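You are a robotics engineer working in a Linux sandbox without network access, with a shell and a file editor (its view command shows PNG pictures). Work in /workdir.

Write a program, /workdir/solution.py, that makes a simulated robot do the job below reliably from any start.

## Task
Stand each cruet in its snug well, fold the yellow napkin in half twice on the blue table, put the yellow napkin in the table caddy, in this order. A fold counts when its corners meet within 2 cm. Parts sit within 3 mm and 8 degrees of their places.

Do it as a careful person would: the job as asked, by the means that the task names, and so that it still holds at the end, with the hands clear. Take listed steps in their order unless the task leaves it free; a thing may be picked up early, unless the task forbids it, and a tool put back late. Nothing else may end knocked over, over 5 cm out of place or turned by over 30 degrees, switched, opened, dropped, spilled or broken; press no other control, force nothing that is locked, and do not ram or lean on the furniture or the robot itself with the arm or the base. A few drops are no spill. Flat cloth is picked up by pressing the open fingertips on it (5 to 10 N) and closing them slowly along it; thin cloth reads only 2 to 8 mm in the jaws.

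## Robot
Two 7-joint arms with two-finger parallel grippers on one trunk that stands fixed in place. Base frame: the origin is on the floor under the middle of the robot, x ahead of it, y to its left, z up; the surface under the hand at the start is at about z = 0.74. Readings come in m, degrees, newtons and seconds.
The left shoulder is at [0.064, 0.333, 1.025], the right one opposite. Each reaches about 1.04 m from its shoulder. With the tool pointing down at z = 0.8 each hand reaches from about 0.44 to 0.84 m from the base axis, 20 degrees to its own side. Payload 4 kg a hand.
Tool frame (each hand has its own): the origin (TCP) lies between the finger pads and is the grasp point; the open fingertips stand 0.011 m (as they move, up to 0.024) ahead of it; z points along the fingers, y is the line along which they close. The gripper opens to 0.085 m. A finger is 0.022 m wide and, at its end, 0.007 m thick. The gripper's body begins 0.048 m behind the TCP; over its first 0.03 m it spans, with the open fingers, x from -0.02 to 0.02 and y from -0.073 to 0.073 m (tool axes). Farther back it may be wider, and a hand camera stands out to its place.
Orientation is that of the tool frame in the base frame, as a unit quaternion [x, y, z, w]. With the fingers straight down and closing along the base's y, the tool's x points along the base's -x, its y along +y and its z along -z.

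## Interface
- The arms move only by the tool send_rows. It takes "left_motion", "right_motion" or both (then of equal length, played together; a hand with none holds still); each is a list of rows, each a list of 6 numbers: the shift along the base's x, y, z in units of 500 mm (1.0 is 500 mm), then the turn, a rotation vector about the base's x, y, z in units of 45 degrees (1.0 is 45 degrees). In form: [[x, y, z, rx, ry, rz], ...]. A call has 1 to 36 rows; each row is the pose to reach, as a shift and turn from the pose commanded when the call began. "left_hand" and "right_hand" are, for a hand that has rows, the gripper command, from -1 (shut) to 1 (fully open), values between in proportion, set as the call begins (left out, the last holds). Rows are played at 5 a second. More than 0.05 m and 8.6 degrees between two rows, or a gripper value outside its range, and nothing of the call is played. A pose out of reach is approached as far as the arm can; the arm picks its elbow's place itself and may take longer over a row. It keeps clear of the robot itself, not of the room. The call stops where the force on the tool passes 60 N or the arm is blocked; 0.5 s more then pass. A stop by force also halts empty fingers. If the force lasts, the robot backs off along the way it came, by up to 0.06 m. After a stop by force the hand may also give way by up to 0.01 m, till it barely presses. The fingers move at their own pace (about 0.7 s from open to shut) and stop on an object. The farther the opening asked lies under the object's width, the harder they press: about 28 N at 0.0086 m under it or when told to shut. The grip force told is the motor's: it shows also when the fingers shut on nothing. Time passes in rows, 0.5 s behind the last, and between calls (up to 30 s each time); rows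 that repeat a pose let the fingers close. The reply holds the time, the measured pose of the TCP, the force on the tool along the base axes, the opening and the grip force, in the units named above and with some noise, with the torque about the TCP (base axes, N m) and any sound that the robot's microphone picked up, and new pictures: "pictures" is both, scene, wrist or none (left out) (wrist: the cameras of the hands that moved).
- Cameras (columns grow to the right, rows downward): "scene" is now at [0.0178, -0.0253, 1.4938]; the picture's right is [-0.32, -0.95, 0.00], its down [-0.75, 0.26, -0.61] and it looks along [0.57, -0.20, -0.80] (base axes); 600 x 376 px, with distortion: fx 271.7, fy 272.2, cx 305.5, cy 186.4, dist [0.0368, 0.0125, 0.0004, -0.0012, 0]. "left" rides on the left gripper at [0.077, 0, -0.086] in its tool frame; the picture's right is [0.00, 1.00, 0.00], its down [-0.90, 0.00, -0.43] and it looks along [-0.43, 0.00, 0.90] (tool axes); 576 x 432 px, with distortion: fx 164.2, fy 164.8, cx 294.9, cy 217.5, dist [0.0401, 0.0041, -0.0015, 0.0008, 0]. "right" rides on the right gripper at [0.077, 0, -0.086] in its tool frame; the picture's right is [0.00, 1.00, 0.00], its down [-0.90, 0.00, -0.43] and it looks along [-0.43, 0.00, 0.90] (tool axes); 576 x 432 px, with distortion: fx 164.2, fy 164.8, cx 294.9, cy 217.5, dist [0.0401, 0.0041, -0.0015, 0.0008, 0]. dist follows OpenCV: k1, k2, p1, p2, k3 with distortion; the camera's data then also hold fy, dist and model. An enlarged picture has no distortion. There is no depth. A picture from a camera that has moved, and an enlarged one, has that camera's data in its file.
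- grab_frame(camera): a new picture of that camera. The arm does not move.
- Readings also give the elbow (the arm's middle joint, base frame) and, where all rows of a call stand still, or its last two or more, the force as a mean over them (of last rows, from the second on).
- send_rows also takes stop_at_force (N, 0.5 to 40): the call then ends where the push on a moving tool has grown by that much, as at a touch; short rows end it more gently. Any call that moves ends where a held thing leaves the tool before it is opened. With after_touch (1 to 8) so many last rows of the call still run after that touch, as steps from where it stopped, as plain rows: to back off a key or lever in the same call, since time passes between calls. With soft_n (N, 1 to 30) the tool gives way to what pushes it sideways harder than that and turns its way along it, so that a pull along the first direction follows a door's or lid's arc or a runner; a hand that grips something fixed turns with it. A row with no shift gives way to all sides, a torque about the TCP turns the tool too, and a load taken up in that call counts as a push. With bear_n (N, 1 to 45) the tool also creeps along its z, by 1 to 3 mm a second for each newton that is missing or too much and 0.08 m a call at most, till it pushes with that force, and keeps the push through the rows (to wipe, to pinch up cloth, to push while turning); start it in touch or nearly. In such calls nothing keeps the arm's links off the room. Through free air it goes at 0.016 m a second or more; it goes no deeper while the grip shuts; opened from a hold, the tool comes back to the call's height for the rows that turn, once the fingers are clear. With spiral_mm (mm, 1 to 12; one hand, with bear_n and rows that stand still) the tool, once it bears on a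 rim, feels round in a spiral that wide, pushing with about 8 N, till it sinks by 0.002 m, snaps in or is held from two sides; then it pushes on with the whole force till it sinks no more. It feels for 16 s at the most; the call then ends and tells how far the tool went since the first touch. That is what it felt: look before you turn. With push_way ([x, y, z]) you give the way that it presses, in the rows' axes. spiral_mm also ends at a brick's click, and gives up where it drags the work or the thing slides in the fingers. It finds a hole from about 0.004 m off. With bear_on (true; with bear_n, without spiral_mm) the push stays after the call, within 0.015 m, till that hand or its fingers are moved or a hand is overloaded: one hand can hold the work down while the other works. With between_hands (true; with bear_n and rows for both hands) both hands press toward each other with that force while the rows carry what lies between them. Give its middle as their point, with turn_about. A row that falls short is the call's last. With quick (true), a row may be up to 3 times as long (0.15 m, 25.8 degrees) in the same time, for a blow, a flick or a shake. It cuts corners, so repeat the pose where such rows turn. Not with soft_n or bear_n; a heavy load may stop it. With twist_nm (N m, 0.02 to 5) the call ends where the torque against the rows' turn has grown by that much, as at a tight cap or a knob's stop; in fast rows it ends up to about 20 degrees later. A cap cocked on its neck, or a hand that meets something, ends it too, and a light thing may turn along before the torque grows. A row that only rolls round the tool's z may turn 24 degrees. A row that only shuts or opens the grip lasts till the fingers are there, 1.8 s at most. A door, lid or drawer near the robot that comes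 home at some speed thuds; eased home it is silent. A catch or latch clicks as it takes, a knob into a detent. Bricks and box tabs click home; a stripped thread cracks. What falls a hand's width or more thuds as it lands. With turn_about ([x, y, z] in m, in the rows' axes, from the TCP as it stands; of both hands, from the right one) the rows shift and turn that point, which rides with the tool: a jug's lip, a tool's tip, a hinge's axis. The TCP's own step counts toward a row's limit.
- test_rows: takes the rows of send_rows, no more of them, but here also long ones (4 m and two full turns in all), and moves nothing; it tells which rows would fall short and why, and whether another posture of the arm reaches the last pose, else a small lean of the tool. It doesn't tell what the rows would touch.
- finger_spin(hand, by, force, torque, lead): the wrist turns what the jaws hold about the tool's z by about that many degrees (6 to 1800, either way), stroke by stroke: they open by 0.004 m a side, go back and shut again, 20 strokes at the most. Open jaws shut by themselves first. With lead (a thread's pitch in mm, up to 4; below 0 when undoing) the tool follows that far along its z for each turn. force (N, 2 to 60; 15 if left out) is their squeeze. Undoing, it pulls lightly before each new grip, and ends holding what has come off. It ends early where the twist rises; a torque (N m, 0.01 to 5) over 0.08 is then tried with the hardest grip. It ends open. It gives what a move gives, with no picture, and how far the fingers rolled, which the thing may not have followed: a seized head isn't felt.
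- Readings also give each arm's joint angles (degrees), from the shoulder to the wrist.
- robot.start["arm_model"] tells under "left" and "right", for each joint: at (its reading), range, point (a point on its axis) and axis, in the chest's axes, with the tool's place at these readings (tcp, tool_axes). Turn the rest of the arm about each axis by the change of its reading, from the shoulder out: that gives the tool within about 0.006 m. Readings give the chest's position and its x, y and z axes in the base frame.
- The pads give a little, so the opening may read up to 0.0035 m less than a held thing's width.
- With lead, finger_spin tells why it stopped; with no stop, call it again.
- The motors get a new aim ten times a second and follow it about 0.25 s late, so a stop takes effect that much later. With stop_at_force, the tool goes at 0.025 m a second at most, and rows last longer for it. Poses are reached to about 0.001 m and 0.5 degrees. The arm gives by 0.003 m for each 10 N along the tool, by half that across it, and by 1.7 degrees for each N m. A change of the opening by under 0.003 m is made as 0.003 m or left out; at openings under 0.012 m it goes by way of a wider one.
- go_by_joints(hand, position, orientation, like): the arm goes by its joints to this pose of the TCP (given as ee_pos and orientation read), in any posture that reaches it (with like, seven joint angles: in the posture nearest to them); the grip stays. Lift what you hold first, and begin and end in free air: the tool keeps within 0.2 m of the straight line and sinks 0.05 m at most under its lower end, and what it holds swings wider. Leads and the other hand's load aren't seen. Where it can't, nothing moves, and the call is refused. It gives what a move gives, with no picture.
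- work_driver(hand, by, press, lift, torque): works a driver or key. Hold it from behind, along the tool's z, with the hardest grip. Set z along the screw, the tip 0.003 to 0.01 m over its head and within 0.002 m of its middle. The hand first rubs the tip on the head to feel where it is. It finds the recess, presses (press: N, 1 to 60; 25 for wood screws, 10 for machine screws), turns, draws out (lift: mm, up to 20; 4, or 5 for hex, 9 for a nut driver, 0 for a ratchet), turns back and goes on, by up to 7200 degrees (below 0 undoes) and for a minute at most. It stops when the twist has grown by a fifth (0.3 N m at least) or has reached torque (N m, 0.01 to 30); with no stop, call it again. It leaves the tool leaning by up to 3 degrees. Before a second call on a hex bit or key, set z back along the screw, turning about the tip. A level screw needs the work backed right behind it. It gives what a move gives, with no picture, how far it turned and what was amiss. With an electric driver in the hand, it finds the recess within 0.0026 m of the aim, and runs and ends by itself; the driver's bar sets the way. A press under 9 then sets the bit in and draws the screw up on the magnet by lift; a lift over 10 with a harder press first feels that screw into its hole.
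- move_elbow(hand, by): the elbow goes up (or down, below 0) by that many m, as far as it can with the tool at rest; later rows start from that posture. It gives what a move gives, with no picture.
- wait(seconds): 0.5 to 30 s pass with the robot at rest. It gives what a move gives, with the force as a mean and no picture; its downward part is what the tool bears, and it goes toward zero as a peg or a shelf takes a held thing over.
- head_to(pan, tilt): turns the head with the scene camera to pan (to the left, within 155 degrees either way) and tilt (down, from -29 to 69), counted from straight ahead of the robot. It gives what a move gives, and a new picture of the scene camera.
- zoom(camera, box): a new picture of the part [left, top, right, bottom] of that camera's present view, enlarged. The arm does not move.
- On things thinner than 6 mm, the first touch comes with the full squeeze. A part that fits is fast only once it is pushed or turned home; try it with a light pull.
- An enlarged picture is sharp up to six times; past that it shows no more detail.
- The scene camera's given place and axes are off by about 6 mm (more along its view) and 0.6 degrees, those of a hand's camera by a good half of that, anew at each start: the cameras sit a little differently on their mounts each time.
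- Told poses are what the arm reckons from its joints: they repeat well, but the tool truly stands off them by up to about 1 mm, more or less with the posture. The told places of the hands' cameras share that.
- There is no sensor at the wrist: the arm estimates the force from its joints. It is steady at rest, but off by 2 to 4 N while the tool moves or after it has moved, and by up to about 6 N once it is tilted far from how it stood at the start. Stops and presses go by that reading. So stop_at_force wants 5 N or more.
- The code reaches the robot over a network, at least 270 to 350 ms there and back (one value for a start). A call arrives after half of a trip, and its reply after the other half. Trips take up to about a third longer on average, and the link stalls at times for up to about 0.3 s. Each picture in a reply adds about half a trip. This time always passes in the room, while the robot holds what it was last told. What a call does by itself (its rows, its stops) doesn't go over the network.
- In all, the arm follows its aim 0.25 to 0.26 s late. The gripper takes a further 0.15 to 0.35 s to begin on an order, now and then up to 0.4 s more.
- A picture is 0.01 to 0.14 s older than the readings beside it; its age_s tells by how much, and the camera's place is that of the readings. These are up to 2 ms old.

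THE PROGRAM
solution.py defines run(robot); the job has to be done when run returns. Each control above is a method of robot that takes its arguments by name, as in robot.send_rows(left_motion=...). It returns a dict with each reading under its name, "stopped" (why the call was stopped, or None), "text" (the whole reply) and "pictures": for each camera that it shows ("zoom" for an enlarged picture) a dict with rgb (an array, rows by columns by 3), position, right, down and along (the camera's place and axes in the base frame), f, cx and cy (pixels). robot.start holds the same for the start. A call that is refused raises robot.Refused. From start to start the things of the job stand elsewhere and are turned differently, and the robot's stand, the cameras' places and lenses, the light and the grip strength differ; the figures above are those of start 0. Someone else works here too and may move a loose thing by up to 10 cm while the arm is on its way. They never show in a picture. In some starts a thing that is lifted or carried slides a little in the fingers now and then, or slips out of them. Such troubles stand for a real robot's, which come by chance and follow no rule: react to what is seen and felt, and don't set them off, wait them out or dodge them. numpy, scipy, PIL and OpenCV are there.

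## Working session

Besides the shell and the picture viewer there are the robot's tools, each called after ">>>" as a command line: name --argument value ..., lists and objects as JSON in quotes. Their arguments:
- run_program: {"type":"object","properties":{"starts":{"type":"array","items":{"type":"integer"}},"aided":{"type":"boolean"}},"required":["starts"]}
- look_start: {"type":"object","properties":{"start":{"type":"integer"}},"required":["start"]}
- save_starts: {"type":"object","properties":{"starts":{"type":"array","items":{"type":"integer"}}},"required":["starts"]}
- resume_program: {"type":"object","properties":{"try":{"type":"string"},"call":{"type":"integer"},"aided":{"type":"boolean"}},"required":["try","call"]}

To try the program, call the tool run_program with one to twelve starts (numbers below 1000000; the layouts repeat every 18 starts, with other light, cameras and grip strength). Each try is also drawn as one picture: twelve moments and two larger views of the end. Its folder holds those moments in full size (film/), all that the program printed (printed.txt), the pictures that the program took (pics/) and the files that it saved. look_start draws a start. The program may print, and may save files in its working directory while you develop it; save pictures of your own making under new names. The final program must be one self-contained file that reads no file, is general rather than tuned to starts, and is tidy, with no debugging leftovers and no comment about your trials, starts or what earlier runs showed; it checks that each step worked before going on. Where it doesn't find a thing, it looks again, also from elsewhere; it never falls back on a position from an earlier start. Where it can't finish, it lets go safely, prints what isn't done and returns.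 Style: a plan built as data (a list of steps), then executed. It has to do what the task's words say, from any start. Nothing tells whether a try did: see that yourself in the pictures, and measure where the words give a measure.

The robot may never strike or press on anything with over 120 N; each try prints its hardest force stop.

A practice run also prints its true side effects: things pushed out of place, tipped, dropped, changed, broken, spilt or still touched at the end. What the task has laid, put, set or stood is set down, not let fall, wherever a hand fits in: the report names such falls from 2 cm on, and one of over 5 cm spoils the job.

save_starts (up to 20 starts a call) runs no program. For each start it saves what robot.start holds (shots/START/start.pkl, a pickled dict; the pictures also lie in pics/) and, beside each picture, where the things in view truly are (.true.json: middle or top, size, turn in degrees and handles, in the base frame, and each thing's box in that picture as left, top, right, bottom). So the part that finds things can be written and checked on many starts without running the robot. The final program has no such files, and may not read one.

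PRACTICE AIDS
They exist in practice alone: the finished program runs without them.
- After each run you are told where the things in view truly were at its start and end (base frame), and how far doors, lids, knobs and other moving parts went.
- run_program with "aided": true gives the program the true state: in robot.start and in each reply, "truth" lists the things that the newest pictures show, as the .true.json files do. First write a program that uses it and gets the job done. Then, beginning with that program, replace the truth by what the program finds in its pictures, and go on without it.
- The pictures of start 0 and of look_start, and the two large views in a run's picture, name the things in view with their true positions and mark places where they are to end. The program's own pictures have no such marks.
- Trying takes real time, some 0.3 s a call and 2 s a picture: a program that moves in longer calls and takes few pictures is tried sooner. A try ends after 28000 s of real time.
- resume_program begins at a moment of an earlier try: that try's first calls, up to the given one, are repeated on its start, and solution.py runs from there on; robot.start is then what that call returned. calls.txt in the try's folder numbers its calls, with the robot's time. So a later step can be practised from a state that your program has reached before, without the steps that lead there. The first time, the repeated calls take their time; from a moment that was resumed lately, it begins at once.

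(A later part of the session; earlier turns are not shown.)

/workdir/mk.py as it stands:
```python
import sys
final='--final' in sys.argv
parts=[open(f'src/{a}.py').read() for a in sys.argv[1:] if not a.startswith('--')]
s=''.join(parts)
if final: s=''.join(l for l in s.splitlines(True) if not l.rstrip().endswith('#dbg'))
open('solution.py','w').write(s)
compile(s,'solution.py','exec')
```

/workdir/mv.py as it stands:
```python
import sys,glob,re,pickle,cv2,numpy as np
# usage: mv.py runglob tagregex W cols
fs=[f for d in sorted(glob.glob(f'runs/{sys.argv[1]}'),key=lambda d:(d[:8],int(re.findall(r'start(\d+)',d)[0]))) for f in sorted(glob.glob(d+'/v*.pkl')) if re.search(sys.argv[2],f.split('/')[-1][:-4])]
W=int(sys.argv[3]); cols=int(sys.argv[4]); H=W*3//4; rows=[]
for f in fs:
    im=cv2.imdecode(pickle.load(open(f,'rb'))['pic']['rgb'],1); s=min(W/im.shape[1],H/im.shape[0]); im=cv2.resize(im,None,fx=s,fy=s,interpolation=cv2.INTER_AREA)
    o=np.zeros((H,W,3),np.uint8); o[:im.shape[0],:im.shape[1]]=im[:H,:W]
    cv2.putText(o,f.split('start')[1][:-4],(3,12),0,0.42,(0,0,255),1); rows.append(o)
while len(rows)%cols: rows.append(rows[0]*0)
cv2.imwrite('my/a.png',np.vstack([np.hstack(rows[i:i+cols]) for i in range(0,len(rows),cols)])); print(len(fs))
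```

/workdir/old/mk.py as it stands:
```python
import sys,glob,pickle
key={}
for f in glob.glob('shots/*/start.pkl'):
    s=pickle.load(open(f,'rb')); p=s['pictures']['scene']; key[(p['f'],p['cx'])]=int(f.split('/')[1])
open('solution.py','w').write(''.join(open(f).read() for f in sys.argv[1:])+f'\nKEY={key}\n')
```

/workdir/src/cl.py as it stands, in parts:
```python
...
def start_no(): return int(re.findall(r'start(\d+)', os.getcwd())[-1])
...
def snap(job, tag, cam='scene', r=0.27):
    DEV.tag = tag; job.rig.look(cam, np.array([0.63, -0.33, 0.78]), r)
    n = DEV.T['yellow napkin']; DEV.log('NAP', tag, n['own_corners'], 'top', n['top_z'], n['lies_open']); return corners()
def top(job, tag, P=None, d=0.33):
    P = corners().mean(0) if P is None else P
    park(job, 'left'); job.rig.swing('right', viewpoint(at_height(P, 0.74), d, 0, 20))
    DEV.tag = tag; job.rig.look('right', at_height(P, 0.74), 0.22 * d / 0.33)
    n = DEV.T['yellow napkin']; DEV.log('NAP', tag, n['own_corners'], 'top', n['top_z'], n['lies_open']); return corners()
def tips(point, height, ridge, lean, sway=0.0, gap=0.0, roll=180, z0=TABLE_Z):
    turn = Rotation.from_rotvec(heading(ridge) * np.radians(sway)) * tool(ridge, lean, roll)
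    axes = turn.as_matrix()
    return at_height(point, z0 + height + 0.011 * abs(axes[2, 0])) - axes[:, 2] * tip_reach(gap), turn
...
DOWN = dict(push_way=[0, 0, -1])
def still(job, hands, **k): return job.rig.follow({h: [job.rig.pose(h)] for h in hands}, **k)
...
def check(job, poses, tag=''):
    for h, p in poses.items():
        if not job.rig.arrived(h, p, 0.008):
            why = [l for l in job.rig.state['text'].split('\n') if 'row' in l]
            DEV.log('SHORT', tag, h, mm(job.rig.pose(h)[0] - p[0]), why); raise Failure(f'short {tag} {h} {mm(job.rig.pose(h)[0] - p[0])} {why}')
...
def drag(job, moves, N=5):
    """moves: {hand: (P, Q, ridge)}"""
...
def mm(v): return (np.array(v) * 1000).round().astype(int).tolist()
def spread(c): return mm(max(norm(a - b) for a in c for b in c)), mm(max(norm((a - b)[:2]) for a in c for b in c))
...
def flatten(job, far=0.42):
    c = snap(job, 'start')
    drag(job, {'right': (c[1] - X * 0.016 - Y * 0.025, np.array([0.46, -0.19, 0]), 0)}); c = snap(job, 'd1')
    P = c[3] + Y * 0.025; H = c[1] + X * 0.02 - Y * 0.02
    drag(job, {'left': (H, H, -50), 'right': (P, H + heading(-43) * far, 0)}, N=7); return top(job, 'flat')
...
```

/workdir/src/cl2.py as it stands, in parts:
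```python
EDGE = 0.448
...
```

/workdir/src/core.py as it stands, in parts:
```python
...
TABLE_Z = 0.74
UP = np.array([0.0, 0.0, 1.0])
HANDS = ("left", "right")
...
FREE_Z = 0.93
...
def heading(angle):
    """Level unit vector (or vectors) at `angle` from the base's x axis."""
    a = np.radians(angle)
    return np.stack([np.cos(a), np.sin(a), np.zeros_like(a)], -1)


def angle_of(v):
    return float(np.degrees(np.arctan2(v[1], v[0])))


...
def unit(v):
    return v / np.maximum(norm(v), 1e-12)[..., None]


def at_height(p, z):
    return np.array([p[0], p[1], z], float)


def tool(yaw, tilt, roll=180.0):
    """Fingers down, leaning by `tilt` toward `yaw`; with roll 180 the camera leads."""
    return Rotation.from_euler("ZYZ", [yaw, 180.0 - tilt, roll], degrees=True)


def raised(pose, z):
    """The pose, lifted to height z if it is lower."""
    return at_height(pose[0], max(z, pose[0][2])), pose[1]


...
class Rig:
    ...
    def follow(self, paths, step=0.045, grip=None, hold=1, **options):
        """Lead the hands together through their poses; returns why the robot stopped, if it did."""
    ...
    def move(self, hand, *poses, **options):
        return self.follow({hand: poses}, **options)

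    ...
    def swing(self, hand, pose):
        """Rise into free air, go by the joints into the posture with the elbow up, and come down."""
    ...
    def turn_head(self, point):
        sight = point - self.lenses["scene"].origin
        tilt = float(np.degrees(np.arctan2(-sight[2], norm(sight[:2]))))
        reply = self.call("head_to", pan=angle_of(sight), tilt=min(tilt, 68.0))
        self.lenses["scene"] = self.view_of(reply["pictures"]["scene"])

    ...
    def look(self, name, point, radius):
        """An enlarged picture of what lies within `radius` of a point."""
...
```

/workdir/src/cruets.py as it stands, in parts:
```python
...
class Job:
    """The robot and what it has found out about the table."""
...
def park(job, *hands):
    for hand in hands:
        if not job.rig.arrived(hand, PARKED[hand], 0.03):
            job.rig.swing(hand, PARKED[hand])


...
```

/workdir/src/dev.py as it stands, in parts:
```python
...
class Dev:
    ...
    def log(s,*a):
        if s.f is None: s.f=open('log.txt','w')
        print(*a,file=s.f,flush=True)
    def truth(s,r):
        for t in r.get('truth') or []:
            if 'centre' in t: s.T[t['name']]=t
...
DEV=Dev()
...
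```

>>> run_program --starts '[0,18,36,54,72]' --aided true

```text
start 0: the program ran to its end; ended at 157 s after 49 calls; force stops 0; side effects: none; picture: runs/022_start0/film.png
truly, at the start (base frame, m): table caddy middle [0.61, 0.027, 0.753], turned -91.0 degrees; oil cruet middle [0.687, -0.572, 0.798], turned 10.0 degrees; vinegar cruet middle [0.732, -0.641, 0.793], turned -144.0 degrees; mustard cruet middle [0.613, -0.571, 0.776], turned 31.0 degrees; salt cruet middle [0.618, -0.639, 0.782], turned -41.0 degrees; pepper cruet middle [0.552, -0.595, 0.779], turned -15.0 degrees; herb cruet middle [0.484, -0.691, 0.77], turned -21.0 degrees; yellow napkin middle [0.66, -0.336, 0.749], its own corners [[0.79, -0.19, 0.741], [0.648, -0.19, 0.741], [0.512, -0.48, 0.741], [0.683, -0.476, 0.741]], 48% lying open; blue table top [0.813, -0.26, 0.74], turned -90.0 degrees; table caddy top [0.577, 0.028, 0.747], turned -91.0 degrees; cork tray middle [0.628, -0.61, 0.747], turned -90.0 degrees
truly, at the end (base frame, m): table caddy middle [0.61, 0.027, 0.753], turned -91.0 degrees; oil cruet middle [0.687, -0.572, 0.798], turned 10.0 degrees; vinegar cruet middle [0.732, -0.641, 0.793], turned -144.0 degrees; mustard cruet middle [0.613, -0.571, 0.776], turned 31.0 degrees; salt cruet middle [0.618, -0.639, 0.782], turned -41.0 degrees; pepper cruet middle [0.552, -0.595, 0.779], turned -15.0 degrees; herb cruet middle [0.484, -0.691, 0.77], turned -21.0 degrees; yellow napkin middle [0.519, -0.331, 0.742], its own corners [[0.426, -0.16, 0.74], [0.443, -0.174, 0.754], [0.449, -0.485, 0.745], [0.443, -0.497, 0.75]], 51% lying open; blue table top [0.813, -0.26, 0.74], turned -90.0 degrees; table caddy top [0.577, 0.028, 0.747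], turned -91.0 degrees
fold1 [-17, 14, -14] [-6, -12, 5]

start 18: the program ran to its end; ended at 161 s after 49 calls; force stops 0; side effects: none; picture: runs/022_start18/film.png
truly, at the start (base frame, m): table caddy middle [0.61, 0.027, 0.753], turned -91.0 degrees; oil cruet middle [0.687, -0.572, 0.798], turned 10.0 degrees; vinegar cruet middle [0.732, -0.641, 0.793], turned -144.0 degrees; mustard cruet middle [0.613, -0.571, 0.776], turned 31.0 degrees; salt cruet middle [0.618, -0.639, 0.782], turned -41.0 degrees; pepper cruet middle [0.552, -0.595, 0.779], turned -15.0 degrees; herb cruet middle [0.484, -0.691, 0.77], turned -21.0 degrees; yellow napkin middle [0.66, -0.337, 0.749], its own corners [[0.79, -0.19, 0.741], [0.648, -0.19, 0.741], [0.512, -0.48, 0.741], [0.683, -0.477, 0.741]], 48% lying open; blue table top [0.813, -0.26, 0.74], turned -90.0 degrees; table caddy top [0.577, 0.028, 0.747], turned -91.0 degrees; cork tray middle [0.628, -0.61, 0.747], turned -90.0 degrees
truly, at the end (base frame, m): table caddy middle [0.61, 0.027, 0.753], turned -91.0 degrees; oil cruet middle [0.687, -0.572, 0.798], turned 10.0 degrees; vinegar cruet middle [0.732, -0.641, 0.793], turned -144.0 degrees; mustard cruet middle [0.613, -0.571, 0.776], turned 31.0 degrees; salt cruet middle [0.618, -0.639, 0.782], turned -41.0 degrees; pepper cruet middle [0.552, -0.595, 0.779], turned -15.0 degrees; herb cruet middle [0.484, -0.691, 0.77], turned -21.0 degrees; yellow napkin middle [0.522, -0.317, 0.742], its own corners [[0.422, -0.15, 0.739], [0.437, -0.162, 0.754], [0.459, -0.473, 0.746], [0.453, -0.481, 0.751]], 51% lying open; blue table top [0.813, -0.26, 0.74], turned -90.0 degrees; table caddy top [0.577, 0.028, 0.747], turned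 -91.0 degrees
fold1 [-15, 12, -15] [-6, -8, 5]

start 36: the program ran to its end; ended at 197 s after 60 calls; force stops 0; side effects: none; picture: runs/022_start36/film.png
truly, at the start (base frame, m): table caddy middle [0.61, 0.027, 0.753], turned -91.0 degrees; oil cruet middle [0.687, -0.572, 0.798], turned 10.0 degrees; vinegar cruet middle [0.732, -0.641, 0.793], turned -144.0 degrees; mustard cruet middle [0.613, -0.571, 0.776], turned 31.0 degrees; salt cruet middle [0.618, -0.639, 0.782], turned -41.0 degrees; pepper cruet middle [0.552, -0.595, 0.779], turned -15.0 degrees; herb cruet middle [0.484, -0.691, 0.77], turned -21.0 degrees; yellow napkin middle [0.66, -0.337, 0.749], its own corners [[0.79, -0.19, 0.741], [0.648, -0.19, 0.741], [0.512, -0.48, 0.741], [0.683, -0.477, 0.741]], 48% lying open; blue table top [0.813, -0.26, 0.74], turned -90.0 degrees; table caddy top [0.577, 0.028, 0.747], turned -91.0 degrees; cork tray middle [0.628, -0.61, 0.747], turned -90.0 degrees
truly, at the end (base frame, m): table caddy middle [0.61, 0.027, 0.753], turned -91.0 degrees; oil cruet middle [0.687, -0.572, 0.798], turned 10.0 degrees; vinegar cruet middle [0.732, -0.641, 0.793], turned -144.0 degrees; mustard cruet middle [0.613, -0.571, 0.776], turned 31.0 degrees; salt cruet middle [0.618, -0.639, 0.782], turned -41.0 degrees; pepper cruet middle [0.552, -0.595, 0.779], turned -15.0 degrees; herb cruet middle [0.484, -0.691, 0.77], turned -21.0 degrees; yellow napkin middle [0.55, -0.311, 0.744], its own corners [[0.495, -0.373, 0.741], [0.514, -0.391, 0.741], [0.481, -0.425, 0.741], [0.475, -0.358, 0.742]], 31% lying open; blue table top [0.813, -0.26, 0.74], turned -90.0 degrees; table caddy top [0.577, 0.028, 0.747], turned -91.0 degrees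; cork tray middle [0.628, -0.61, 0.747], turned -90.0 degrees
fold1 [-12, 38, -17] [-19, 5, -1] [[405, -291, 710], [417, -329, 727], [745, -311, 742], [726, -306, 741]]
fold2 (67, 67) [[4, 14, 0], [23, -4, 0], [-10, -38, 0], [-16, 29, 1]]

start 54: the program ran to its end; ended at 201 s after 60 calls; force stops 0; side effects: none; picture: runs/022_start54/film.png
truly, at the start (base frame, m): table caddy middle [0.61, 0.027, 0.753], turned -91.0 degrees; oil cruet middle [0.687, -0.572, 0.798], turned 10.0 degrees; vinegar cruet middle [0.732, -0.641, 0.793], turned -144.0 degrees; mustard cruet middle [0.613, -0.571, 0.776], turned 31.0 degrees; salt cruet middle [0.618, -0.639, 0.782], turned -41.0 degrees; pepper cruet middle [0.552, -0.595, 0.779], turned -15.0 degrees; herb cruet middle [0.484, -0.691, 0.77], turned -21.0 degrees; yellow napkin middle [0.66, -0.337, 0.749], its own corners [[0.79, -0.19, 0.741], [0.648, -0.19, 0.741], [0.512, -0.48, 0.741], [0.683, -0.477, 0.741]], 48% lying open; blue table top [0.813, -0.26, 0.74], turned -90.0 degrees; table caddy top [0.577, 0.028, 0.747], turned -91.0 degrees; cork tray middle [0.628, -0.61, 0.747], turned -90.0 degrees
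truly, at the end (base frame, m): table caddy middle [0.61, 0.027, 0.753], turned -91.0 degrees; oil cruet middle [0.687, -0.572, 0.798], turned 10.0 degrees; vinegar cruet middle [0.732, -0.641, 0.793], turned -144.0 degrees; mustard cruet middle [0.613, -0.571, 0.776], turned 31.0 degrees; salt cruet middle [0.618, -0.639, 0.782], turned -41.0 degrees; pepper cruet middle [0.552, -0.595, 0.779], turned -15.0 degrees; herb cruet middle [0.484, -0.691, 0.77], turned -21.0 degrees; yellow napkin middle [0.514, -0.366, 0.746], its own corners [[0.424, -0.409, 0.742], [0.447, -0.46, 0.741], [0.421, -0.449, 0.739], [0.437, -0.415, 0.742]], 30% lying open; blue table top [0.813, -0.26, 0.74], turned -90.0 degrees; table caddy top [0.577, 0.028, 0.747], turned -91.0 degrees; cork tray middle [0.628, -0.61, 0.747], turned -90.0 degrees
fold1 [-9, 54, -20] [-22, 3, 0] [[407, -264, 709], [416, -318, 729], [747, -315, 741], [725, -312, 741]]
fold2 (56, 56) [[-8, 24, 1], [15, -27, 0], [-11, -16, -2], [5, 18, 1]]

start 72: the program ran to its end; ended at 200 s after 60 calls; force stops 0; side effects: none; picture: runs/022_start72/film.png
truly, at the start (base frame, m): table caddy middle [0.61, 0.027, 0.753], turned -91.0 degrees; oil cruet middle [0.687, -0.572, 0.798], turned 10.0 degrees; vinegar cruet middle [0.732, -0.641, 0.793], turned -144.0 degrees; mustard cruet middle [0.613, -0.571, 0.776], turned 31.0 degrees; salt cruet middle [0.618, -0.639, 0.782], turned -41.0 degrees; pepper cruet middle [0.552, -0.595, 0.779], turned -15.0 degrees; herb cruet middle [0.484, -0.691, 0.77], turned -21.0 degrees; yellow napkin middle [0.66, -0.337, 0.749], its own corners [[0.79, -0.19, 0.741], [0.648, -0.19, 0.741], [0.512, -0.48, 0.741], [0.683, -0.477, 0.741]],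 48% lying open; blue table top [0.813, -0.26, 0.74], turned -90.0 degrees; table caddy top [0.577, 0.028, 0.747], turned -91.0 degrees
truly, at the end (base frame, m): table caddy middle [0.61, 0.027, 0.753], turned -91.0 degrees; oil cruet middle [0.687, -0.572, 0.798], turned 10.0 degrees; vinegar cruet middle [0.732, -0.641, 0.793], turned -144.0 degrees; mustard cruet middle [0.613, -0.571, 0.776], turned 31.0 degrees; salt cruet middle [0.618, -0.639, 0.782], turned -41.0 degrees; pepper cruet middle [0.552, -0.595, 0.779], turned -15.0 degrees; herb cruet middle [0.484, -0.691, 0.77], turned -21.0 degrees; yellow napkin middle [0.509, -0.227, 0.744], its own corners [[0.549, -0.251, 0.741], [0.441, -0.295, 0.741], [0.533, -0.408, 0.741], [0.411, -0.189, 0.68]], 36% lying open; blue table top [0.813, -0.26, 0.74], turned -90.0 degrees; table caddy top [0.577, 0.028, 0.747], turned -91.0 degrees; cork tray middle [0.628, -0.61, 0.747], turned -90.0 degrees
fold1 [6, 6, -17] [-5, 3, -1] [[419, -295, 708], [413, -301, 725], [738, -312, 742], [733, -309, 741]]
fold2 (258, 251) [[66, 35, 15], [-43, -9, 15], [49, -122, 15], [-73, 97, -46]]
```

```bash
cd /workdir; for s in 0 18 36 54 72; do echo $s; grep -h "^R" runs/022_start$s/log.txt | cut -c1-150; done; python mv.py '022_start[03]*' '(over|fg.*|f1|f.comb|f.laid|f2)$' 320 5
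```

```text
0
R fg gaps [0.006, 0.0016] None
R f1 hang [0.002, 0.0016] [[459, -152, 795], [401, -164, 1113], [406, -456, 1099], [427, -469, 813]]
R f1 comb [[440, -154, 741], [643, -164, 891], [651, -457, 881], [457, -476, 758]]
R f1 laid [[427, -152, 740], [450, -164, 764], [474, -454, 752], [460, -478, 757]]
18
R fg gaps [0.0045, 0.0036] None
R f1 hang [0.0015, 0.0015] [[453, -147, 794], [398, -165, 1116], [409, -457, 1104], [422, -465, 809]]
R f1 comb [[437, -153, 741], [640, -165, 893], [650, -460, 881], [452, -477, 756]]
R f1 laid [[426, -150, 739], [446, -164, 765], [468, -456, 754], [456, -478, 755]]
36
R f1 hang [10, 21, 33] [-1, 22, 5]
R f1 laid [-15, 38, -14] [-18, 6, -1]
R fg gaps [0.0024, 0.0024] None
R f2 hang [0.0024, 0.0021] [[402, -335, 1079], [423, -356, 1099], [466, -377, 812], [406, -331, 807]]
R f2 comb [[645, -341, 865], [667, -359, 883], [496, -424, 741], [484, -362, 742]]
R f2 laid [[511, -376, 742], [529, -389, 756], [487, -425, 741], [486, -362, 742]]
54
R f1 hang [9, 44, 27] [-1, 22, 3]
R f1 laid [-17, 56, -10] [-22, 3, 0]
R fg gaps [0.0016, 0.0024] None
R f2 hang [0.0016, 0.0019] [[384, -329, 1110], [413, -367, 1091], [420, -408, 803], [424, -379, 810]]
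R f2 comb [[628, -328, 894], [658, -367, 875], [466, -415, 741], [477, -378, 742]]
R f2 laid [[470, -361, 766], [499, -400, 747], [450, -410, 741], [469, -377, 742]]
72
R f1 hang [28, 32, 6] [0, 5, 5]
R f1 laid [-3, 6, -14] [-5, 3, -1]
R fg gaps [0.0056, 0.0021] None
R f2 hang [0.0021, 0.0021] [[430, -328, 1007], [410, -345, 1104], [435, -411, 824], [393, -218, 760]]
R f2 comb [[631, -327, 784], [651, -343, 884], [485, -431, 741], [409, -192, 738]]
R f2 laid [[563, -253, 741], [464, -293, 757], [544, -412, 741], [414, -196, 708]]
17
```

View /workdir/my/a.png

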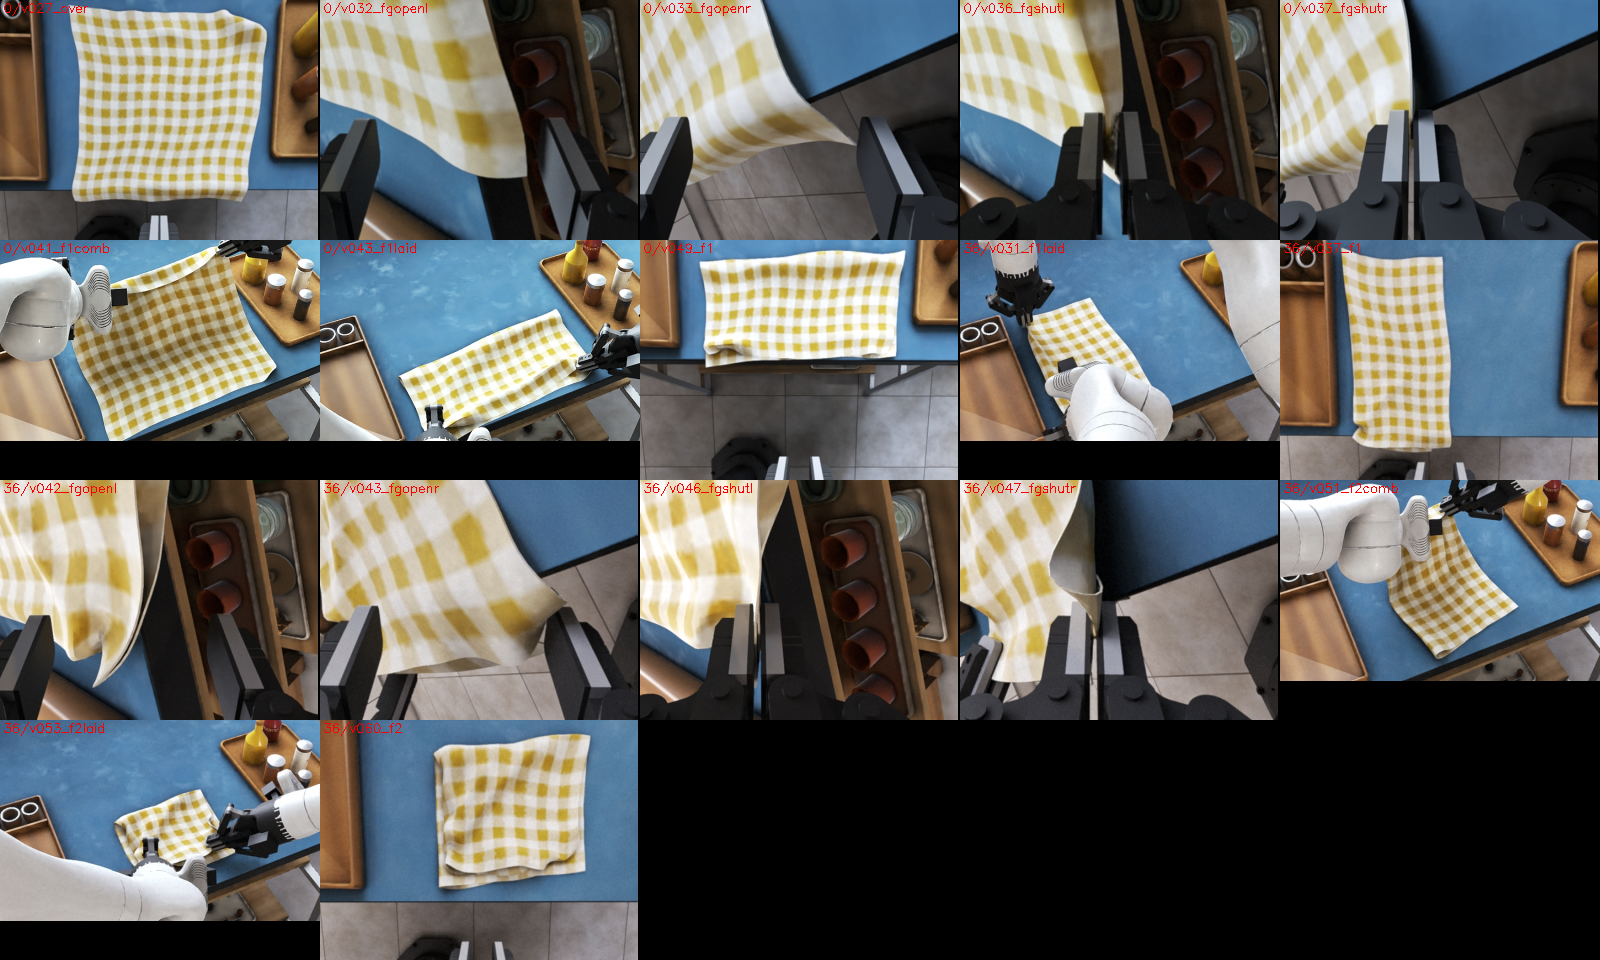

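```bash
cd /workdir; cat > src/cl3.py <<'EOF'

OVER = 0.022
def face(p, yaw, pitch=35):
    t = tool(yaw, 90 - pitch, 270); return np.array(p, float) - t.apply(UP) * 0.024, t
def tip_at(y, yaw, z=0.005): return np.array([EDGE - 0.003 - 0.011 * abs(np.sin(np.radians(yaw))), y, TABLE_Z + z])
def face_grasp(job, P, yaw, g=0.05, tag='fg', pitch=35):
    rig = job.rig
    for h in HANDS:
        if h not in P: park(job, h)
    for h in ('right', 'left'):
        if h in P: rig.swing(h, face(at_height(P[h] - heading(yaw[h]) * 0.04, FREE_Z), yaw[h], pitch))
    rig.follow({h: [face(P[h] - heading(yaw[h]) * 0.04, yaw[h], pitch)] for h in P}, grip=g, step=0.035, hold=1)
    goal = {h: face(P[h], yaw[h], pitch) for h in P}
    st = rig.follow({h: [goal[h]] for h in P}, step=0.012, hold=2, stop_at_force=10); check(job, goal, 'face')
    for h in P: DEV.tag = tag + 'open' + h[0]; rig.look(h, P[h], 0.05)
    still(job, P, grip=0.025, hold=0); still(job, P, grip=0, hold=0)
    DEV.log('R', tag, 'gaps', [rig.gap(h) for h in P], st)
def lead(job, pose_of, pts, **kw):
    w = {h: [pose_of[h](q[h]) for q in pts] for h in pose_of}
    job.rig.follow(w, **kw); check(job, {h: q[-1] for h, q in w.items()}, 'lead')
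def face_release(job, yaw, g=0.016, rise=0.0):
    rig = job.rig; still(job, yaw, grip=g, hold=1)
    rig.follow({h: [(rig.pose(h)[0] - heading(yaw[h]) * 0.035 + UP * rise, rig.pose(h)[1])] for h in yaw}, step=0.01, hold=0)
    rig.follow({h: [raised(rig.pose(h), FREE_Z)] for h in yaw}, hold=0)
def overhang(job, c):
    for i in range(2):
        more = [c[j][0] - (EDGE - OVER) for j in (1, 2)]
        if max(np.abs(more)) < 0.005: break
        A, B = c[1] + X * 0.045 - Y * 0.025, c[2] + X * 0.045 + Y * 0.025
        drag(job, {'left': (A, A - X * more[0], -50), 'right': (B, B - X * more[1], 0)}); c = top(job, 'over'); DEV.log('R over', mm(c[1:3]))
    return c
def fold_one(job, c, yc=-0.315):
    yaw = {'left': -20, 'right': 32}; held = {'left': c[1], 'right': c[2]}
    P = {'left': tip_at(c[1][1] - 0.018, yaw['left']), 'right': tip_at(c[2][1] + 0.02, yaw['right'])}; face_grasp(job, P, yaw)
    off = {h: at_height(P[h] - held[h], 0) for h in P}; ym = np.mean([P[h][1] for h in P])
    po = {h: (lambda p, h=h: face(p, yaw[h])) for h in P}
    def at(x, z): return {h: np.array([x, P[h][1] - ym + yc, TABLE_Z + z]) for h in P}
    lead(job, po, [{h: P[h] + UP * 0.05 for h in P}, at(EDGE + 0.03, 0.20), at(EDGE + 0.03, 0.36), at(EDGE - 0.04, 0.36)], step=0.025, hold=2)
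    x = EDGE - OVER + 0.215
    lead(job, po, [at(EDGE - 0.03, 0.14), at(x, 0.14)], step=0.02, hold=2)
    c = snap(job, 'f1comb'); DEV.log('R f1 comb', mm(c))
    x += max(0, EDGE - OVER + 0.006 - (c[0][0] + c[3][0]) / 2); lead(job, po, [at(x, 0.14)], step=0.01, hold=1); c = snap(job, 'f1comb2'); DEV.log('R f1 comb', mm(c))
    def target(c): return {'left': at_height(c[0] + off['left'], TABLE_Z + 0.01), 'right': at_height(c[3] + off['right'], TABLE_Z + 0.01)}
    T = target(c)
    lead(job, po, [{h: T[h] + X * 0.15 + UP * 0.14 for h in P}, {h: T[h] + X * 0.04 + UP * 0.05 for h in P}], step=0.015, hold=2)
    c = snap(job, 'f1near'); DEV.log('R f1 near', mm(c)); T = target(c)
    lead(job, po, [{h: T[h] + UP * 0.01 for h in P}, T], step=0.01, hold=2)
    c = snap(job, 'f1laid'); DEV.log('R f1 laid', mm(c[1] - c[0]), mm(c[2] - c[3]))
    face_release(job, yaw)
    c = top(job, 'f1'); print('fold1', mm(c[1] - c[0]), mm(c[2] - c[3]), mm(c[[0, 3], 0])); return c
def fold_two(job, c, crest, y0=-0.145):
    rig = job.rig; yaw = {'left': -40}; A = (c[0] + c[1]) / 2; B = (c[2] + c[3]) / 2; n = heading(angle_of(A - B) - 90); e = unit(at_height(B - A, 0))
    ML = A + n * 0.165; P = {'left': tip_at(A[1] - 0.022, yaw['left'])}
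    g = 0.04 if crest else 0.045; ridge = 90 if crest else 0
    P['right'] = at_height(ML + e * 0.022 - n * 0.02 if crest else ML + e * 0.032 - n * 0.018, TABLE_Z)
    face_grasp(job, {'left': P['left']}, yaw, tag='fg2')
    pose = tips(P['right'], 0.006, ridge, 0, gap=g); rig.swing('right', raised(pose, FREE_Z)); rig.move('right', raised(pose, pose[0][2] + 0.025), pose, grip=g, hold=2); check(job, {'right': pose}, 'ML')
    still(job, ['right'], bear_n=7, hold=2, **DOWN)
    for gap in np.linspace(g, 0, 4)[1:]: still(job, ['right'], bear_n=7, grip=gap, **DOWN)
    DEV.log('R ML gap', rig.gap('right'))
    po = {'left': lambda p: face(p, yaw['left']), 'right': lambda p: tips(p, p[2] - TABLE_Z, ridge, 0)}
    def at(y, z, dx=0): return {'left': np.array([P['left'][0] + dx, y, TABLE_Z + z]), 'right': np.array([P['right'][0] + dx, y, TABLE_Z + z - (0 if crest else 0.02)])}
    lead(job, po, [{h: P[h] + UP * 0.04 for h in P}, at(-0.22, 0.2), at(-0.22, 0.345), at(y0, 0.345)], step=0.02, hold=4)
    c = snap(job, 'f2hang'); DEV.log('R f2 hang', mm(c)); z = 0.345 - (min(c[2][2], c[3][2]) - TABLE_Z) + 0.005
    lead(job, po, [at(y0, z), at(y0 - 0.07, z - 0.025), at(y0 - 0.15, z - 0.08), at(y0 - 0.275, 0.14)], step=0.015, hold=2)
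    c = snap(job, 'f2comb'); DEV.log('R f2 comb', mm(c))
    def target(c):
        B = (c[2] + c[3]) / 2; return {h: at_height(P[h] + B - A, TABLE_Z + 0.012) for h in P}
    T = target(c)
    lead(job, po, [{h: T[h] - Y * 0.15 + UP * 0.14 for h in P}, {h: T[h] - Y * 0.04 + UP * 0.05 for h in P}], step=0.015, hold=2)
    c = snap(job, 'f2near'); DEV.log('R f2 near', mm(c)); T = target(c)
    lead(job, po, [{h: T[h] + UP * 0.01 for h in P}, T], step=0.01, hold=2)
    c = snap(job, 'f2laid'); DEV.log('R f2 laid', mm(c - c[3]))
    still(job, ['right'], grip=0.03, hold=2); rig.move('right', raised(rig.pose('right'), FREE_Z), step=0.03, hold=0)
    face_release(job, yaw)
    c = top(job, 'f2', c[3] + X * 0.08 - Y * 0.08, 0.25); print('fold2', spread(c), mm(c - c[3]), mm(c[3])); return c
def transfer(job, c, both):
    A = c.mean(0); yaw = {'left': -30, 'right': 55} if both else {'left': -15}
    P = {'left': tip_at(A[1] - (0.022 if both else 0.06), yaw['left'], 0.007)}
    if both: P['right'] = tip_at(A[1] - 0.135, yaw['right'], 0.007)
    face_grasp(job, P, yaw, g=0.06, tag='fg3')
    C = np.array(DEV.T['table caddy']['centre']); mid = C + heading(DEV.T['table caddy']['yaw'] + 90) * -0.034
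    def at(x, y, z): return {h: np.array([x, y + P[h][1] - (A[1] - 0.08), TABLE_Z + z]) for h in P}
    po = {h: (lambda p, h=h: face(p, yaw[h])) for h in P}; ym = A[1] - 0.08
    lead(job, po, [at(EDGE, ym, 0.05), at(EDGE + 0.08, ym, 0.16), at(EDGE + 0.1, ym, 0.22)], step=0.015, hold=1)
    po = {h: (lambda p, h=h: face(p, yaw[h], 50)) for h in P}
    lead(job, po, [at(mid[0] + 0.05, mid[1], 0.22), at(mid[0] + 0.09, mid[1], 0.2)], step=0.025, hold=4); c = snap(job, 'f3hang', r=0.5)
    lead(job, po, [at(mid[0] + 0.09, mid[1], 0.165), at(mid[0] + 0.05, mid[1], 0.145), at(mid[0] - 0.035, mid[1], 0.05), at(mid[0] - 0.06, mid[1], 0.028)], step=0.012, hold=2)
    face_release(job, yaw, rise=0.025)
    c = top(job, 'f3', mid, 0.28); print('caddy', spread(c), mm(c - c[3]))
EOF
cat > src/x7.py <<'EOF'
def trial(robot):
    job = Job(robot); rig = job.rig; DEV.truth(robot.start); k = start_no() // 18
    park(job, 'left'); rig.turn_head(np.array([0.6, -0.3, 0.74]))
    c = fold_one(job, overhang(job, flatten(job, 0.40)))
    c = fold_two(job, c, k % 2)
    transfer(job, c, k // 2 % 2)
EOF
python mk.py core dev sight cruets cl cl2 cl3 x7
```

```text
(no output)
```

>>> run_program --starts '[0,18,36,54]' --aided true

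```text
start 0: the program ran to its end; ended at 324 s after 108 calls; force stops 0; side effects: none; picture: runs/023_start0/film.png
truly, at the start (base frame, m): table caddy middle [0.61, 0.027, 0.753], turned -91.0 degrees; oil cruet middle [0.687, -0.572, 0.798], turned 10.0 degrees; vinegar cruet middle [0.732, -0.641, 0.793], turned -144.0 degrees; mustard cruet middle [0.613, -0.571, 0.776], turned 31.0 degrees; salt cruet middle [0.618, -0.639, 0.782], turned -41.0 degrees; pepper cruet middle [0.552, -0.595, 0.779], turned -15.0 degrees; herb cruet middle [0.484, -0.691, 0.77], turned -21.0 degrees; yellow napkin middle [0.66, -0.336, 0.749], its own corners [[0.79, -0.19, 0.741], [0.648, -0.19, 0.741], [0.512, -0.48, 0.741], [0.683, -0.476, 0.741]], 48% lying open; blue table top [0.813, -0.26, 0.74], turned -90.0 degrees; table caddy top [0.577, 0.028, 0.747], turned -91.0 degrees; cork tray middle [0.628, -0.61, 0.747], turned -90.0 degrees
truly, at the end (base frame, m): table caddy middle [0.61, 0.027, 0.753], turned -91.0 degrees; oil cruet middle [0.687, -0.572, 0.798], turned 10.0 degrees; vinegar cruet middle [0.732, -0.641, 0.793], turned -144.0 degrees; mustard cruet middle [0.613, -0.571, 0.776], turned 31.0 degrees; salt cruet middle [0.618, -0.639, 0.782], turned -41.0 degrees; pepper cruet middle [0.552, -0.595, 0.779], turned -15.0 degrees; herb cruet middle [0.484, -0.691, 0.77], turned -21.0 degrees; yellow napkin middle [0.582, 0.012, 0.758], its own corners [[0.523, 0.104, 0.748], [0.48, 0.1, 0.748], [0.541, 0.013, 0.749], [0.526, 0.021, 0.748]], 25% lying open; blue table top [0.813, -0.26, 0.74], turned -90.0 degrees; table caddy top [0.577, 0.028, 0.747], turned -91.0 degrees
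fold1 [0, 3, 47] [10, 1, 3] [425, 405]
fold2 (73, 56) [[15, -54, 46], [-18, -11, 41], [-5, -10, 12], [0, 0, 0]] [431, -219, 703]
caddy (106, 106) [[-3, 83, 0], [-46, 79, 0], [15, -8, 1], [0, 0, 0]]

start 18: the program ran to its end; ended at 332 s after 108 calls; force stops 0; side effects: yellow napkin on the floor; picture: runs/023_start18/film.png
truly, at the start (base frame, m): table caddy middle [0.61, 0.027, 0.753], turned -91.0 degrees; oil cruet middle [0.687, -0.572, 0.798], turned 10.0 degrees; vinegar cruet middle [0.732, -0.641, 0.793], turned -144.0 degrees; mustard cruet middle [0.613, -0.571, 0.776], turned 31.0 degrees; salt cruet middle [0.618, -0.639, 0.782], turned -41.0 degrees; pepper cruet middle [0.552, -0.595, 0.779], turned -15.0 degrees; herb cruet middle [0.484, -0.691, 0.77], turned -21.0 degrees; yellow napkin middle [0.66, -0.337, 0.749], its own corners [[0.79, -0.19, 0.741], [0.648, -0.19, 0.741], [0.512, -0.48, 0.741], [0.683, -0.477, 0.741]], 48% lying open; blue table top [0.813, -0.26, 0.74], turned -90.0 degrees; table caddy top [0.577, 0.028, 0.747], turned -91.0 degrees; cork tray middle [0.628, -0.61, 0.747], turned -90.0 degrees
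truly, at the end (base frame, m): table caddy middle [0.6, -0.05, 0.753], turned -84.0 degrees; oil cruet middle [0.687, -0.572, 0.798], turned 10.0 degrees; vinegar cruet middle [0.732, -0.641, 0.793], turned -144.0 degrees; mustard cruet middle [0.613, -0.571, 0.776], turned 31.0 degrees; salt cruet middle [0.618, -0.639, 0.782], turned -41.0 degrees; pepper cruet middle [0.552, -0.595, 0.779], turned -15.0 degrees; herb cruet middle [0.484, -0.691, 0.77], turned -21.0 degrees; yellow napkin middle [0.408, -0.326, 0.011], its own corners [[0.471, -0.255, 0.001], [0.339, -0.289, 0.001], [0.505, -0.304, 0.001], [0.515, -0.284, 0.007]], 27% lying open; blue table top [0.813, -0.26, 0.74], turned -90.0 degrees; table caddy top [0.567, -0.054, 0.747], turned -84.0 degrees
fold1 [-2, 4, 48] [10, 0, 2] [426, 405]
fold2 (176, 176) [[-44, 29, -6], [-176, -5, -6], [-10, -20, -6], [0, 0, 0]] [515, -284, 7]
caddy (176, 176) [[-44, 29, -6], [-176, -5, -6], [-10, -20, -6], [0, 0, 0]]

start 36: the program ran to its end; ended at 238 s after 77 calls; force stops 0; side effects: yellow napkin is still touched; picture: runs/023_start36/film.png
truly, at the start (base frame, m): table caddy middle [0.61, 0.027, 0.753], turned -91.0 degrees; oil cruet middle [0.687, -0.572, 0.798], turned 10.0 degrees; vinegar cruet middle [0.732, -0.641, 0.793], turned -144.0 degrees; mustard cruet middle [0.613, -0.571, 0.776], turned 31.0 degrees; salt cruet middle [0.618, -0.639, 0.782], turned -41.0 degrees; pepper cruet middle [0.552, -0.595, 0.779], turned -15.0 degrees; herb cruet middle [0.484, -0.691, 0.77], turned -21.0 degrees; yellow napkin middle [0.66, -0.337, 0.749], its own corners [[0.79, -0.19, 0.741], [0.648, -0.19, 0.741], [0.512, -0.48, 0.741], [0.683, -0.477, 0.741]], 48%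 lying open; blue table top [0.813, -0.26, 0.74], turned -90.0 degrees; table caddy top [0.577, 0.028, 0.747], turned -91.0 degrees; cork tray middle [0.628, -0.61, 0.747], turned -90.0 degrees
truly, at the end (base frame, m): table caddy middle [0.61, 0.027, 0.753], turned -91.0 degrees; oil cruet middle [0.687, -0.572, 0.798], turned 10.0 degrees; vinegar cruet middle [0.732, -0.641, 0.793], turned -144.0 degrees; mustard cruet middle [0.613, -0.571, 0.776], turned 31.0 degrees; salt cruet middle [0.618, -0.639, 0.782], turned -41.0 degrees; pepper cruet middle [0.552, -0.595, 0.779], turned -15.0 degrees; herb cruet middle [0.484, -0.691, 0.77], turned -21.0 degrees; yellow napkin middle [0.395, -0.575, 0.729], its own corners [[0.413, -0.532, 0.861], [0.388, -0.55, 0.902], [0.333, -0.587, 0.591], [0.348, -0.582, 0.578]], 10% lying open; blue table top [0.813, -0.26, 0.74], turned -90.0 degrees; table caddy top [0.577, 0.028, 0.747], turned -91.0 degrees; cork tray middle [0.628, -0.61, 0.747], turned -90.0 degrees
fold1 [2, 0, 56] [4, 0, 46] [426, 418]
FAILED short lead left [14, -59, 87] ['left hand out of reach, approached as far as the arm can: row 12 (row 12: joint 4 at its end (1 is at the shoulder); short by 0.012 m and 0.0 degrees)']

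start 54: the program ran to its end; ended at 335 s after 109 calls; force stops 0; side effects: yellow napkin on the floor; picture: runs/023_start54/film.png
truly, at the start (base frame, m): table caddy middle [0.61, 0.027, 0.753], turned -91.0 degrees; oil cruet middle [0.687, -0.572, 0.798], turned 10.0 degrees; vinegar cruet middle [0.732, -0.641, 0.793], turned -144.0 degrees; mustard cruet middle [0.613, -0.571, 0.776], turned 31.0 degrees; salt cruet middle [0.618, -0.639, 0.782], turned -41.0 degrees; pepper cruet middle [0.552, -0.595, 0.779], turned -15.0 degrees; herb cruet middle [0.484, -0.691, 0.77], turned -21.0 degrees; yellow napkin middle [0.66, -0.337, 0.749], its own corners [[0.79, -0.19, 0.741], [0.648, -0.19, 0.741], [0.512, -0.48, 0.741], [0.683, -0.477, 0.741]], 48% lying open; blue table top [0.813, -0.26, 0.74], turned -90.0 degrees; table caddy top [0.577, 0.028, 0.747], turned -91.0 degrees; cork tray middle [0.628, -0.61, 0.747], turned -90.0 degrees
truly, at the end (base frame, m): table caddy middle [0.61, 0.027, 0.753], turned -91.0 degrees; oil cruet middle [0.687, -0.572, 0.798], turned 10.0 degrees; vinegar cruet middle [0.732, -0.641, 0.793], turned -144.0 degrees; mustard cruet middle [0.613, -0.571, 0.776], turned 31.0 degrees; salt cruet middle [0.618, -0.639, 0.782], turned -41.0 degrees; pepper cruet middle [0.552, -0.595, 0.779], turned -15.0 degrees; herb cruet middle [0.484, -0.691, 0.77], turned -21.0 degrees; yellow napkin middle [0.43, -0.462, 0.018], its own corners [[0.348, -0.43, 0.001], [0.319, -0.541, 0.001], [0.491, -0.457, 0.006], [0.469, -0.39, 0.009]], 29% lying open; blue table top [0.813, -0.26, 0.74], turned -90.0 degrees; table caddy top [0.577, 0.028, 0.747], turned -91.0 degrees
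fold1 [-3, 2, 47] [10, 1, 7] [427, 405]
fold2 (213, 213) [[-121, -40, -8], [-150, -151, -8], [22, -67, -3], [0, 0, 0]] [469, -390, 9]
caddy (213, 213) [[-121, -40, -8], [-150, -151, -8], [22, -67, -3], [0, 0, 0]]
```

```bash
cd /workdir; for s in 0 18 36 54; do echo $s; grep -h "^R" runs/023_start$s/log.txt | cut -c1-150; done; python mv.py '023_start*' '(f1|f2hang|f2comb|f2|f3)$' 320 5
```

```text
0
R over [[432, -153, 741], [424, -481, 739]]
R over [[428, -153, 741], [426, -482, 740]]
R fg gaps [0.0016, 0.0016] None
R f1 comb [[431, -144, 691], [634, -153, 889], [634, -477, 890], [405, -463, 706]]
R f1 comb [[425, -144, 708], [648, -153, 888], [648, -477, 890], [406, -466, 725]]
R f1 near [[422, -147, 695], [472, -147, 809], [453, -462, 810], [407, -466, 726]]
R f1 laid [5, -3, 66] [11, 4, 34]
R fg2 gaps [0.002] None
R ML gap 0.0012
R f2 hang [[450, -147, 1049], [431, -125, 1097], [418, -158, 782], [415, -163, 774]]
R f2 comb [[447, -426, 846], [431, -400, 893], [421, -225, 725], [421, -215, 714]]
R f2 near [[453, -274, 771], [427, -262, 815], [422, -232, 723], [423, -222, 712]]
R f2 laid [[27, -54, 31], [3, -10, 53], [-1, -11, 11], [0, 0, 0]]
R fg3 gaps [0.0088] None
18
R over [[432, -176, 741], [425, -502, 740]]
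R over [[427, -176, 740], [425, -502, 740]]
R fg gaps [0.0015, 0.0015] None
R f1 comb [[432, -144, 691], [633, -156, 889], [634, -476, 889], [405, -463, 707]]
R f1 comb [[423, -145, 709], [647, -155, 889], [648, -476, 890], [406, -464, 727]]
R f1 near [[422, -147, 695], [469, -148, 809], [453, -461, 810], [407, -464, 729]]
R f1 laid [7, -2, 66] [11, 6, 32]
R fg2 gaps [0.0021] None
R ML gap 0.0003
R f2 hang [[451, -152, 1049], [434, -122, 1096], [391, -159, 788], [396, -161, 777]]
R f2 comb [[450, -432, 848], [435, -400, 894], [419, -262, 678], [423, -251, 678]]
R f2 near [[455, -313, 772], [428, -299, 816], [430, -295, 651], [433, -282, 651]]
R f2 laid [[46, -23, 74], [25, -18, 99], [3, -13, -3], [0, 0, 0]]
R fg3 gaps [0.0] None
36
R over [[435, -176, 741], [424, -500, 740]]
R over [[429, -177, 741], [425, -501, 740]]
R fg gaps [0.0018, 0.0018] None
R f1 comb [[431, -143, 691], [634, -156, 888], [634, -475, 889], [418, -472, 692]]
R f1 comb [[432, -143, 691], [642, -155, 889], [641, -475, 890], [419, -472, 692]]
R f1 near [[428, -143, 683], [478, -145, 808], [467, -468, 810], [420, -472, 693]]
R f1 laid [8, -1, 74] [9, 3, 66]
R fg2 gaps [0.0021] None
R ML gap 0.0
R f2 hang [[454, -114, 1047], [429, -126, 1096], [354, -133, 789], [386, -107, 777]]
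R f2 comb [[453, -384, 851], [430, -402, 893], [370, -448, 583], [375, -446, 571]]
54
R over [[435, -156, 741], [425, -484, 740]]
R over [[427, -157, 741], [425, -484, 740]]
R fg gaps [0.0016, 0.0016] None
R f1 comb [[431, -142, 691], [634, -155, 890], [633, -477, 889], [404, -461, 705]]
R f1 comb [[421, -144, 709], [649, -155, 890], [649, -477, 890], [405, -466, 724]]
R f1 near [[423, -145, 694], [468, -147, 810], [452, -463, 810], [407, -465, 725]]
R f1 laid [6, -4, 68] [13, 5, 36]
R fg2 gaps [0.0019] None
R ML gap 0.0008
R f2 hang [[455, -123, 1055], [434, -123, 1097], [391, -163, 791], [398, -170, 774]]
R f2 comb [[455, -403, 852], [434, -401, 895], [411, -276, 666], [426, -253, 678]]
R f2 near [[448, -306, 778], [424, -308, 818], [434, -455, 567], [442, -439, 557]]
R f2 laid [[45, 17, 191], [27, 7, 214], [-8, -13, 5], [0, 0, 0]]
R fg3 gaps [0.0, 0.0] None
18
```

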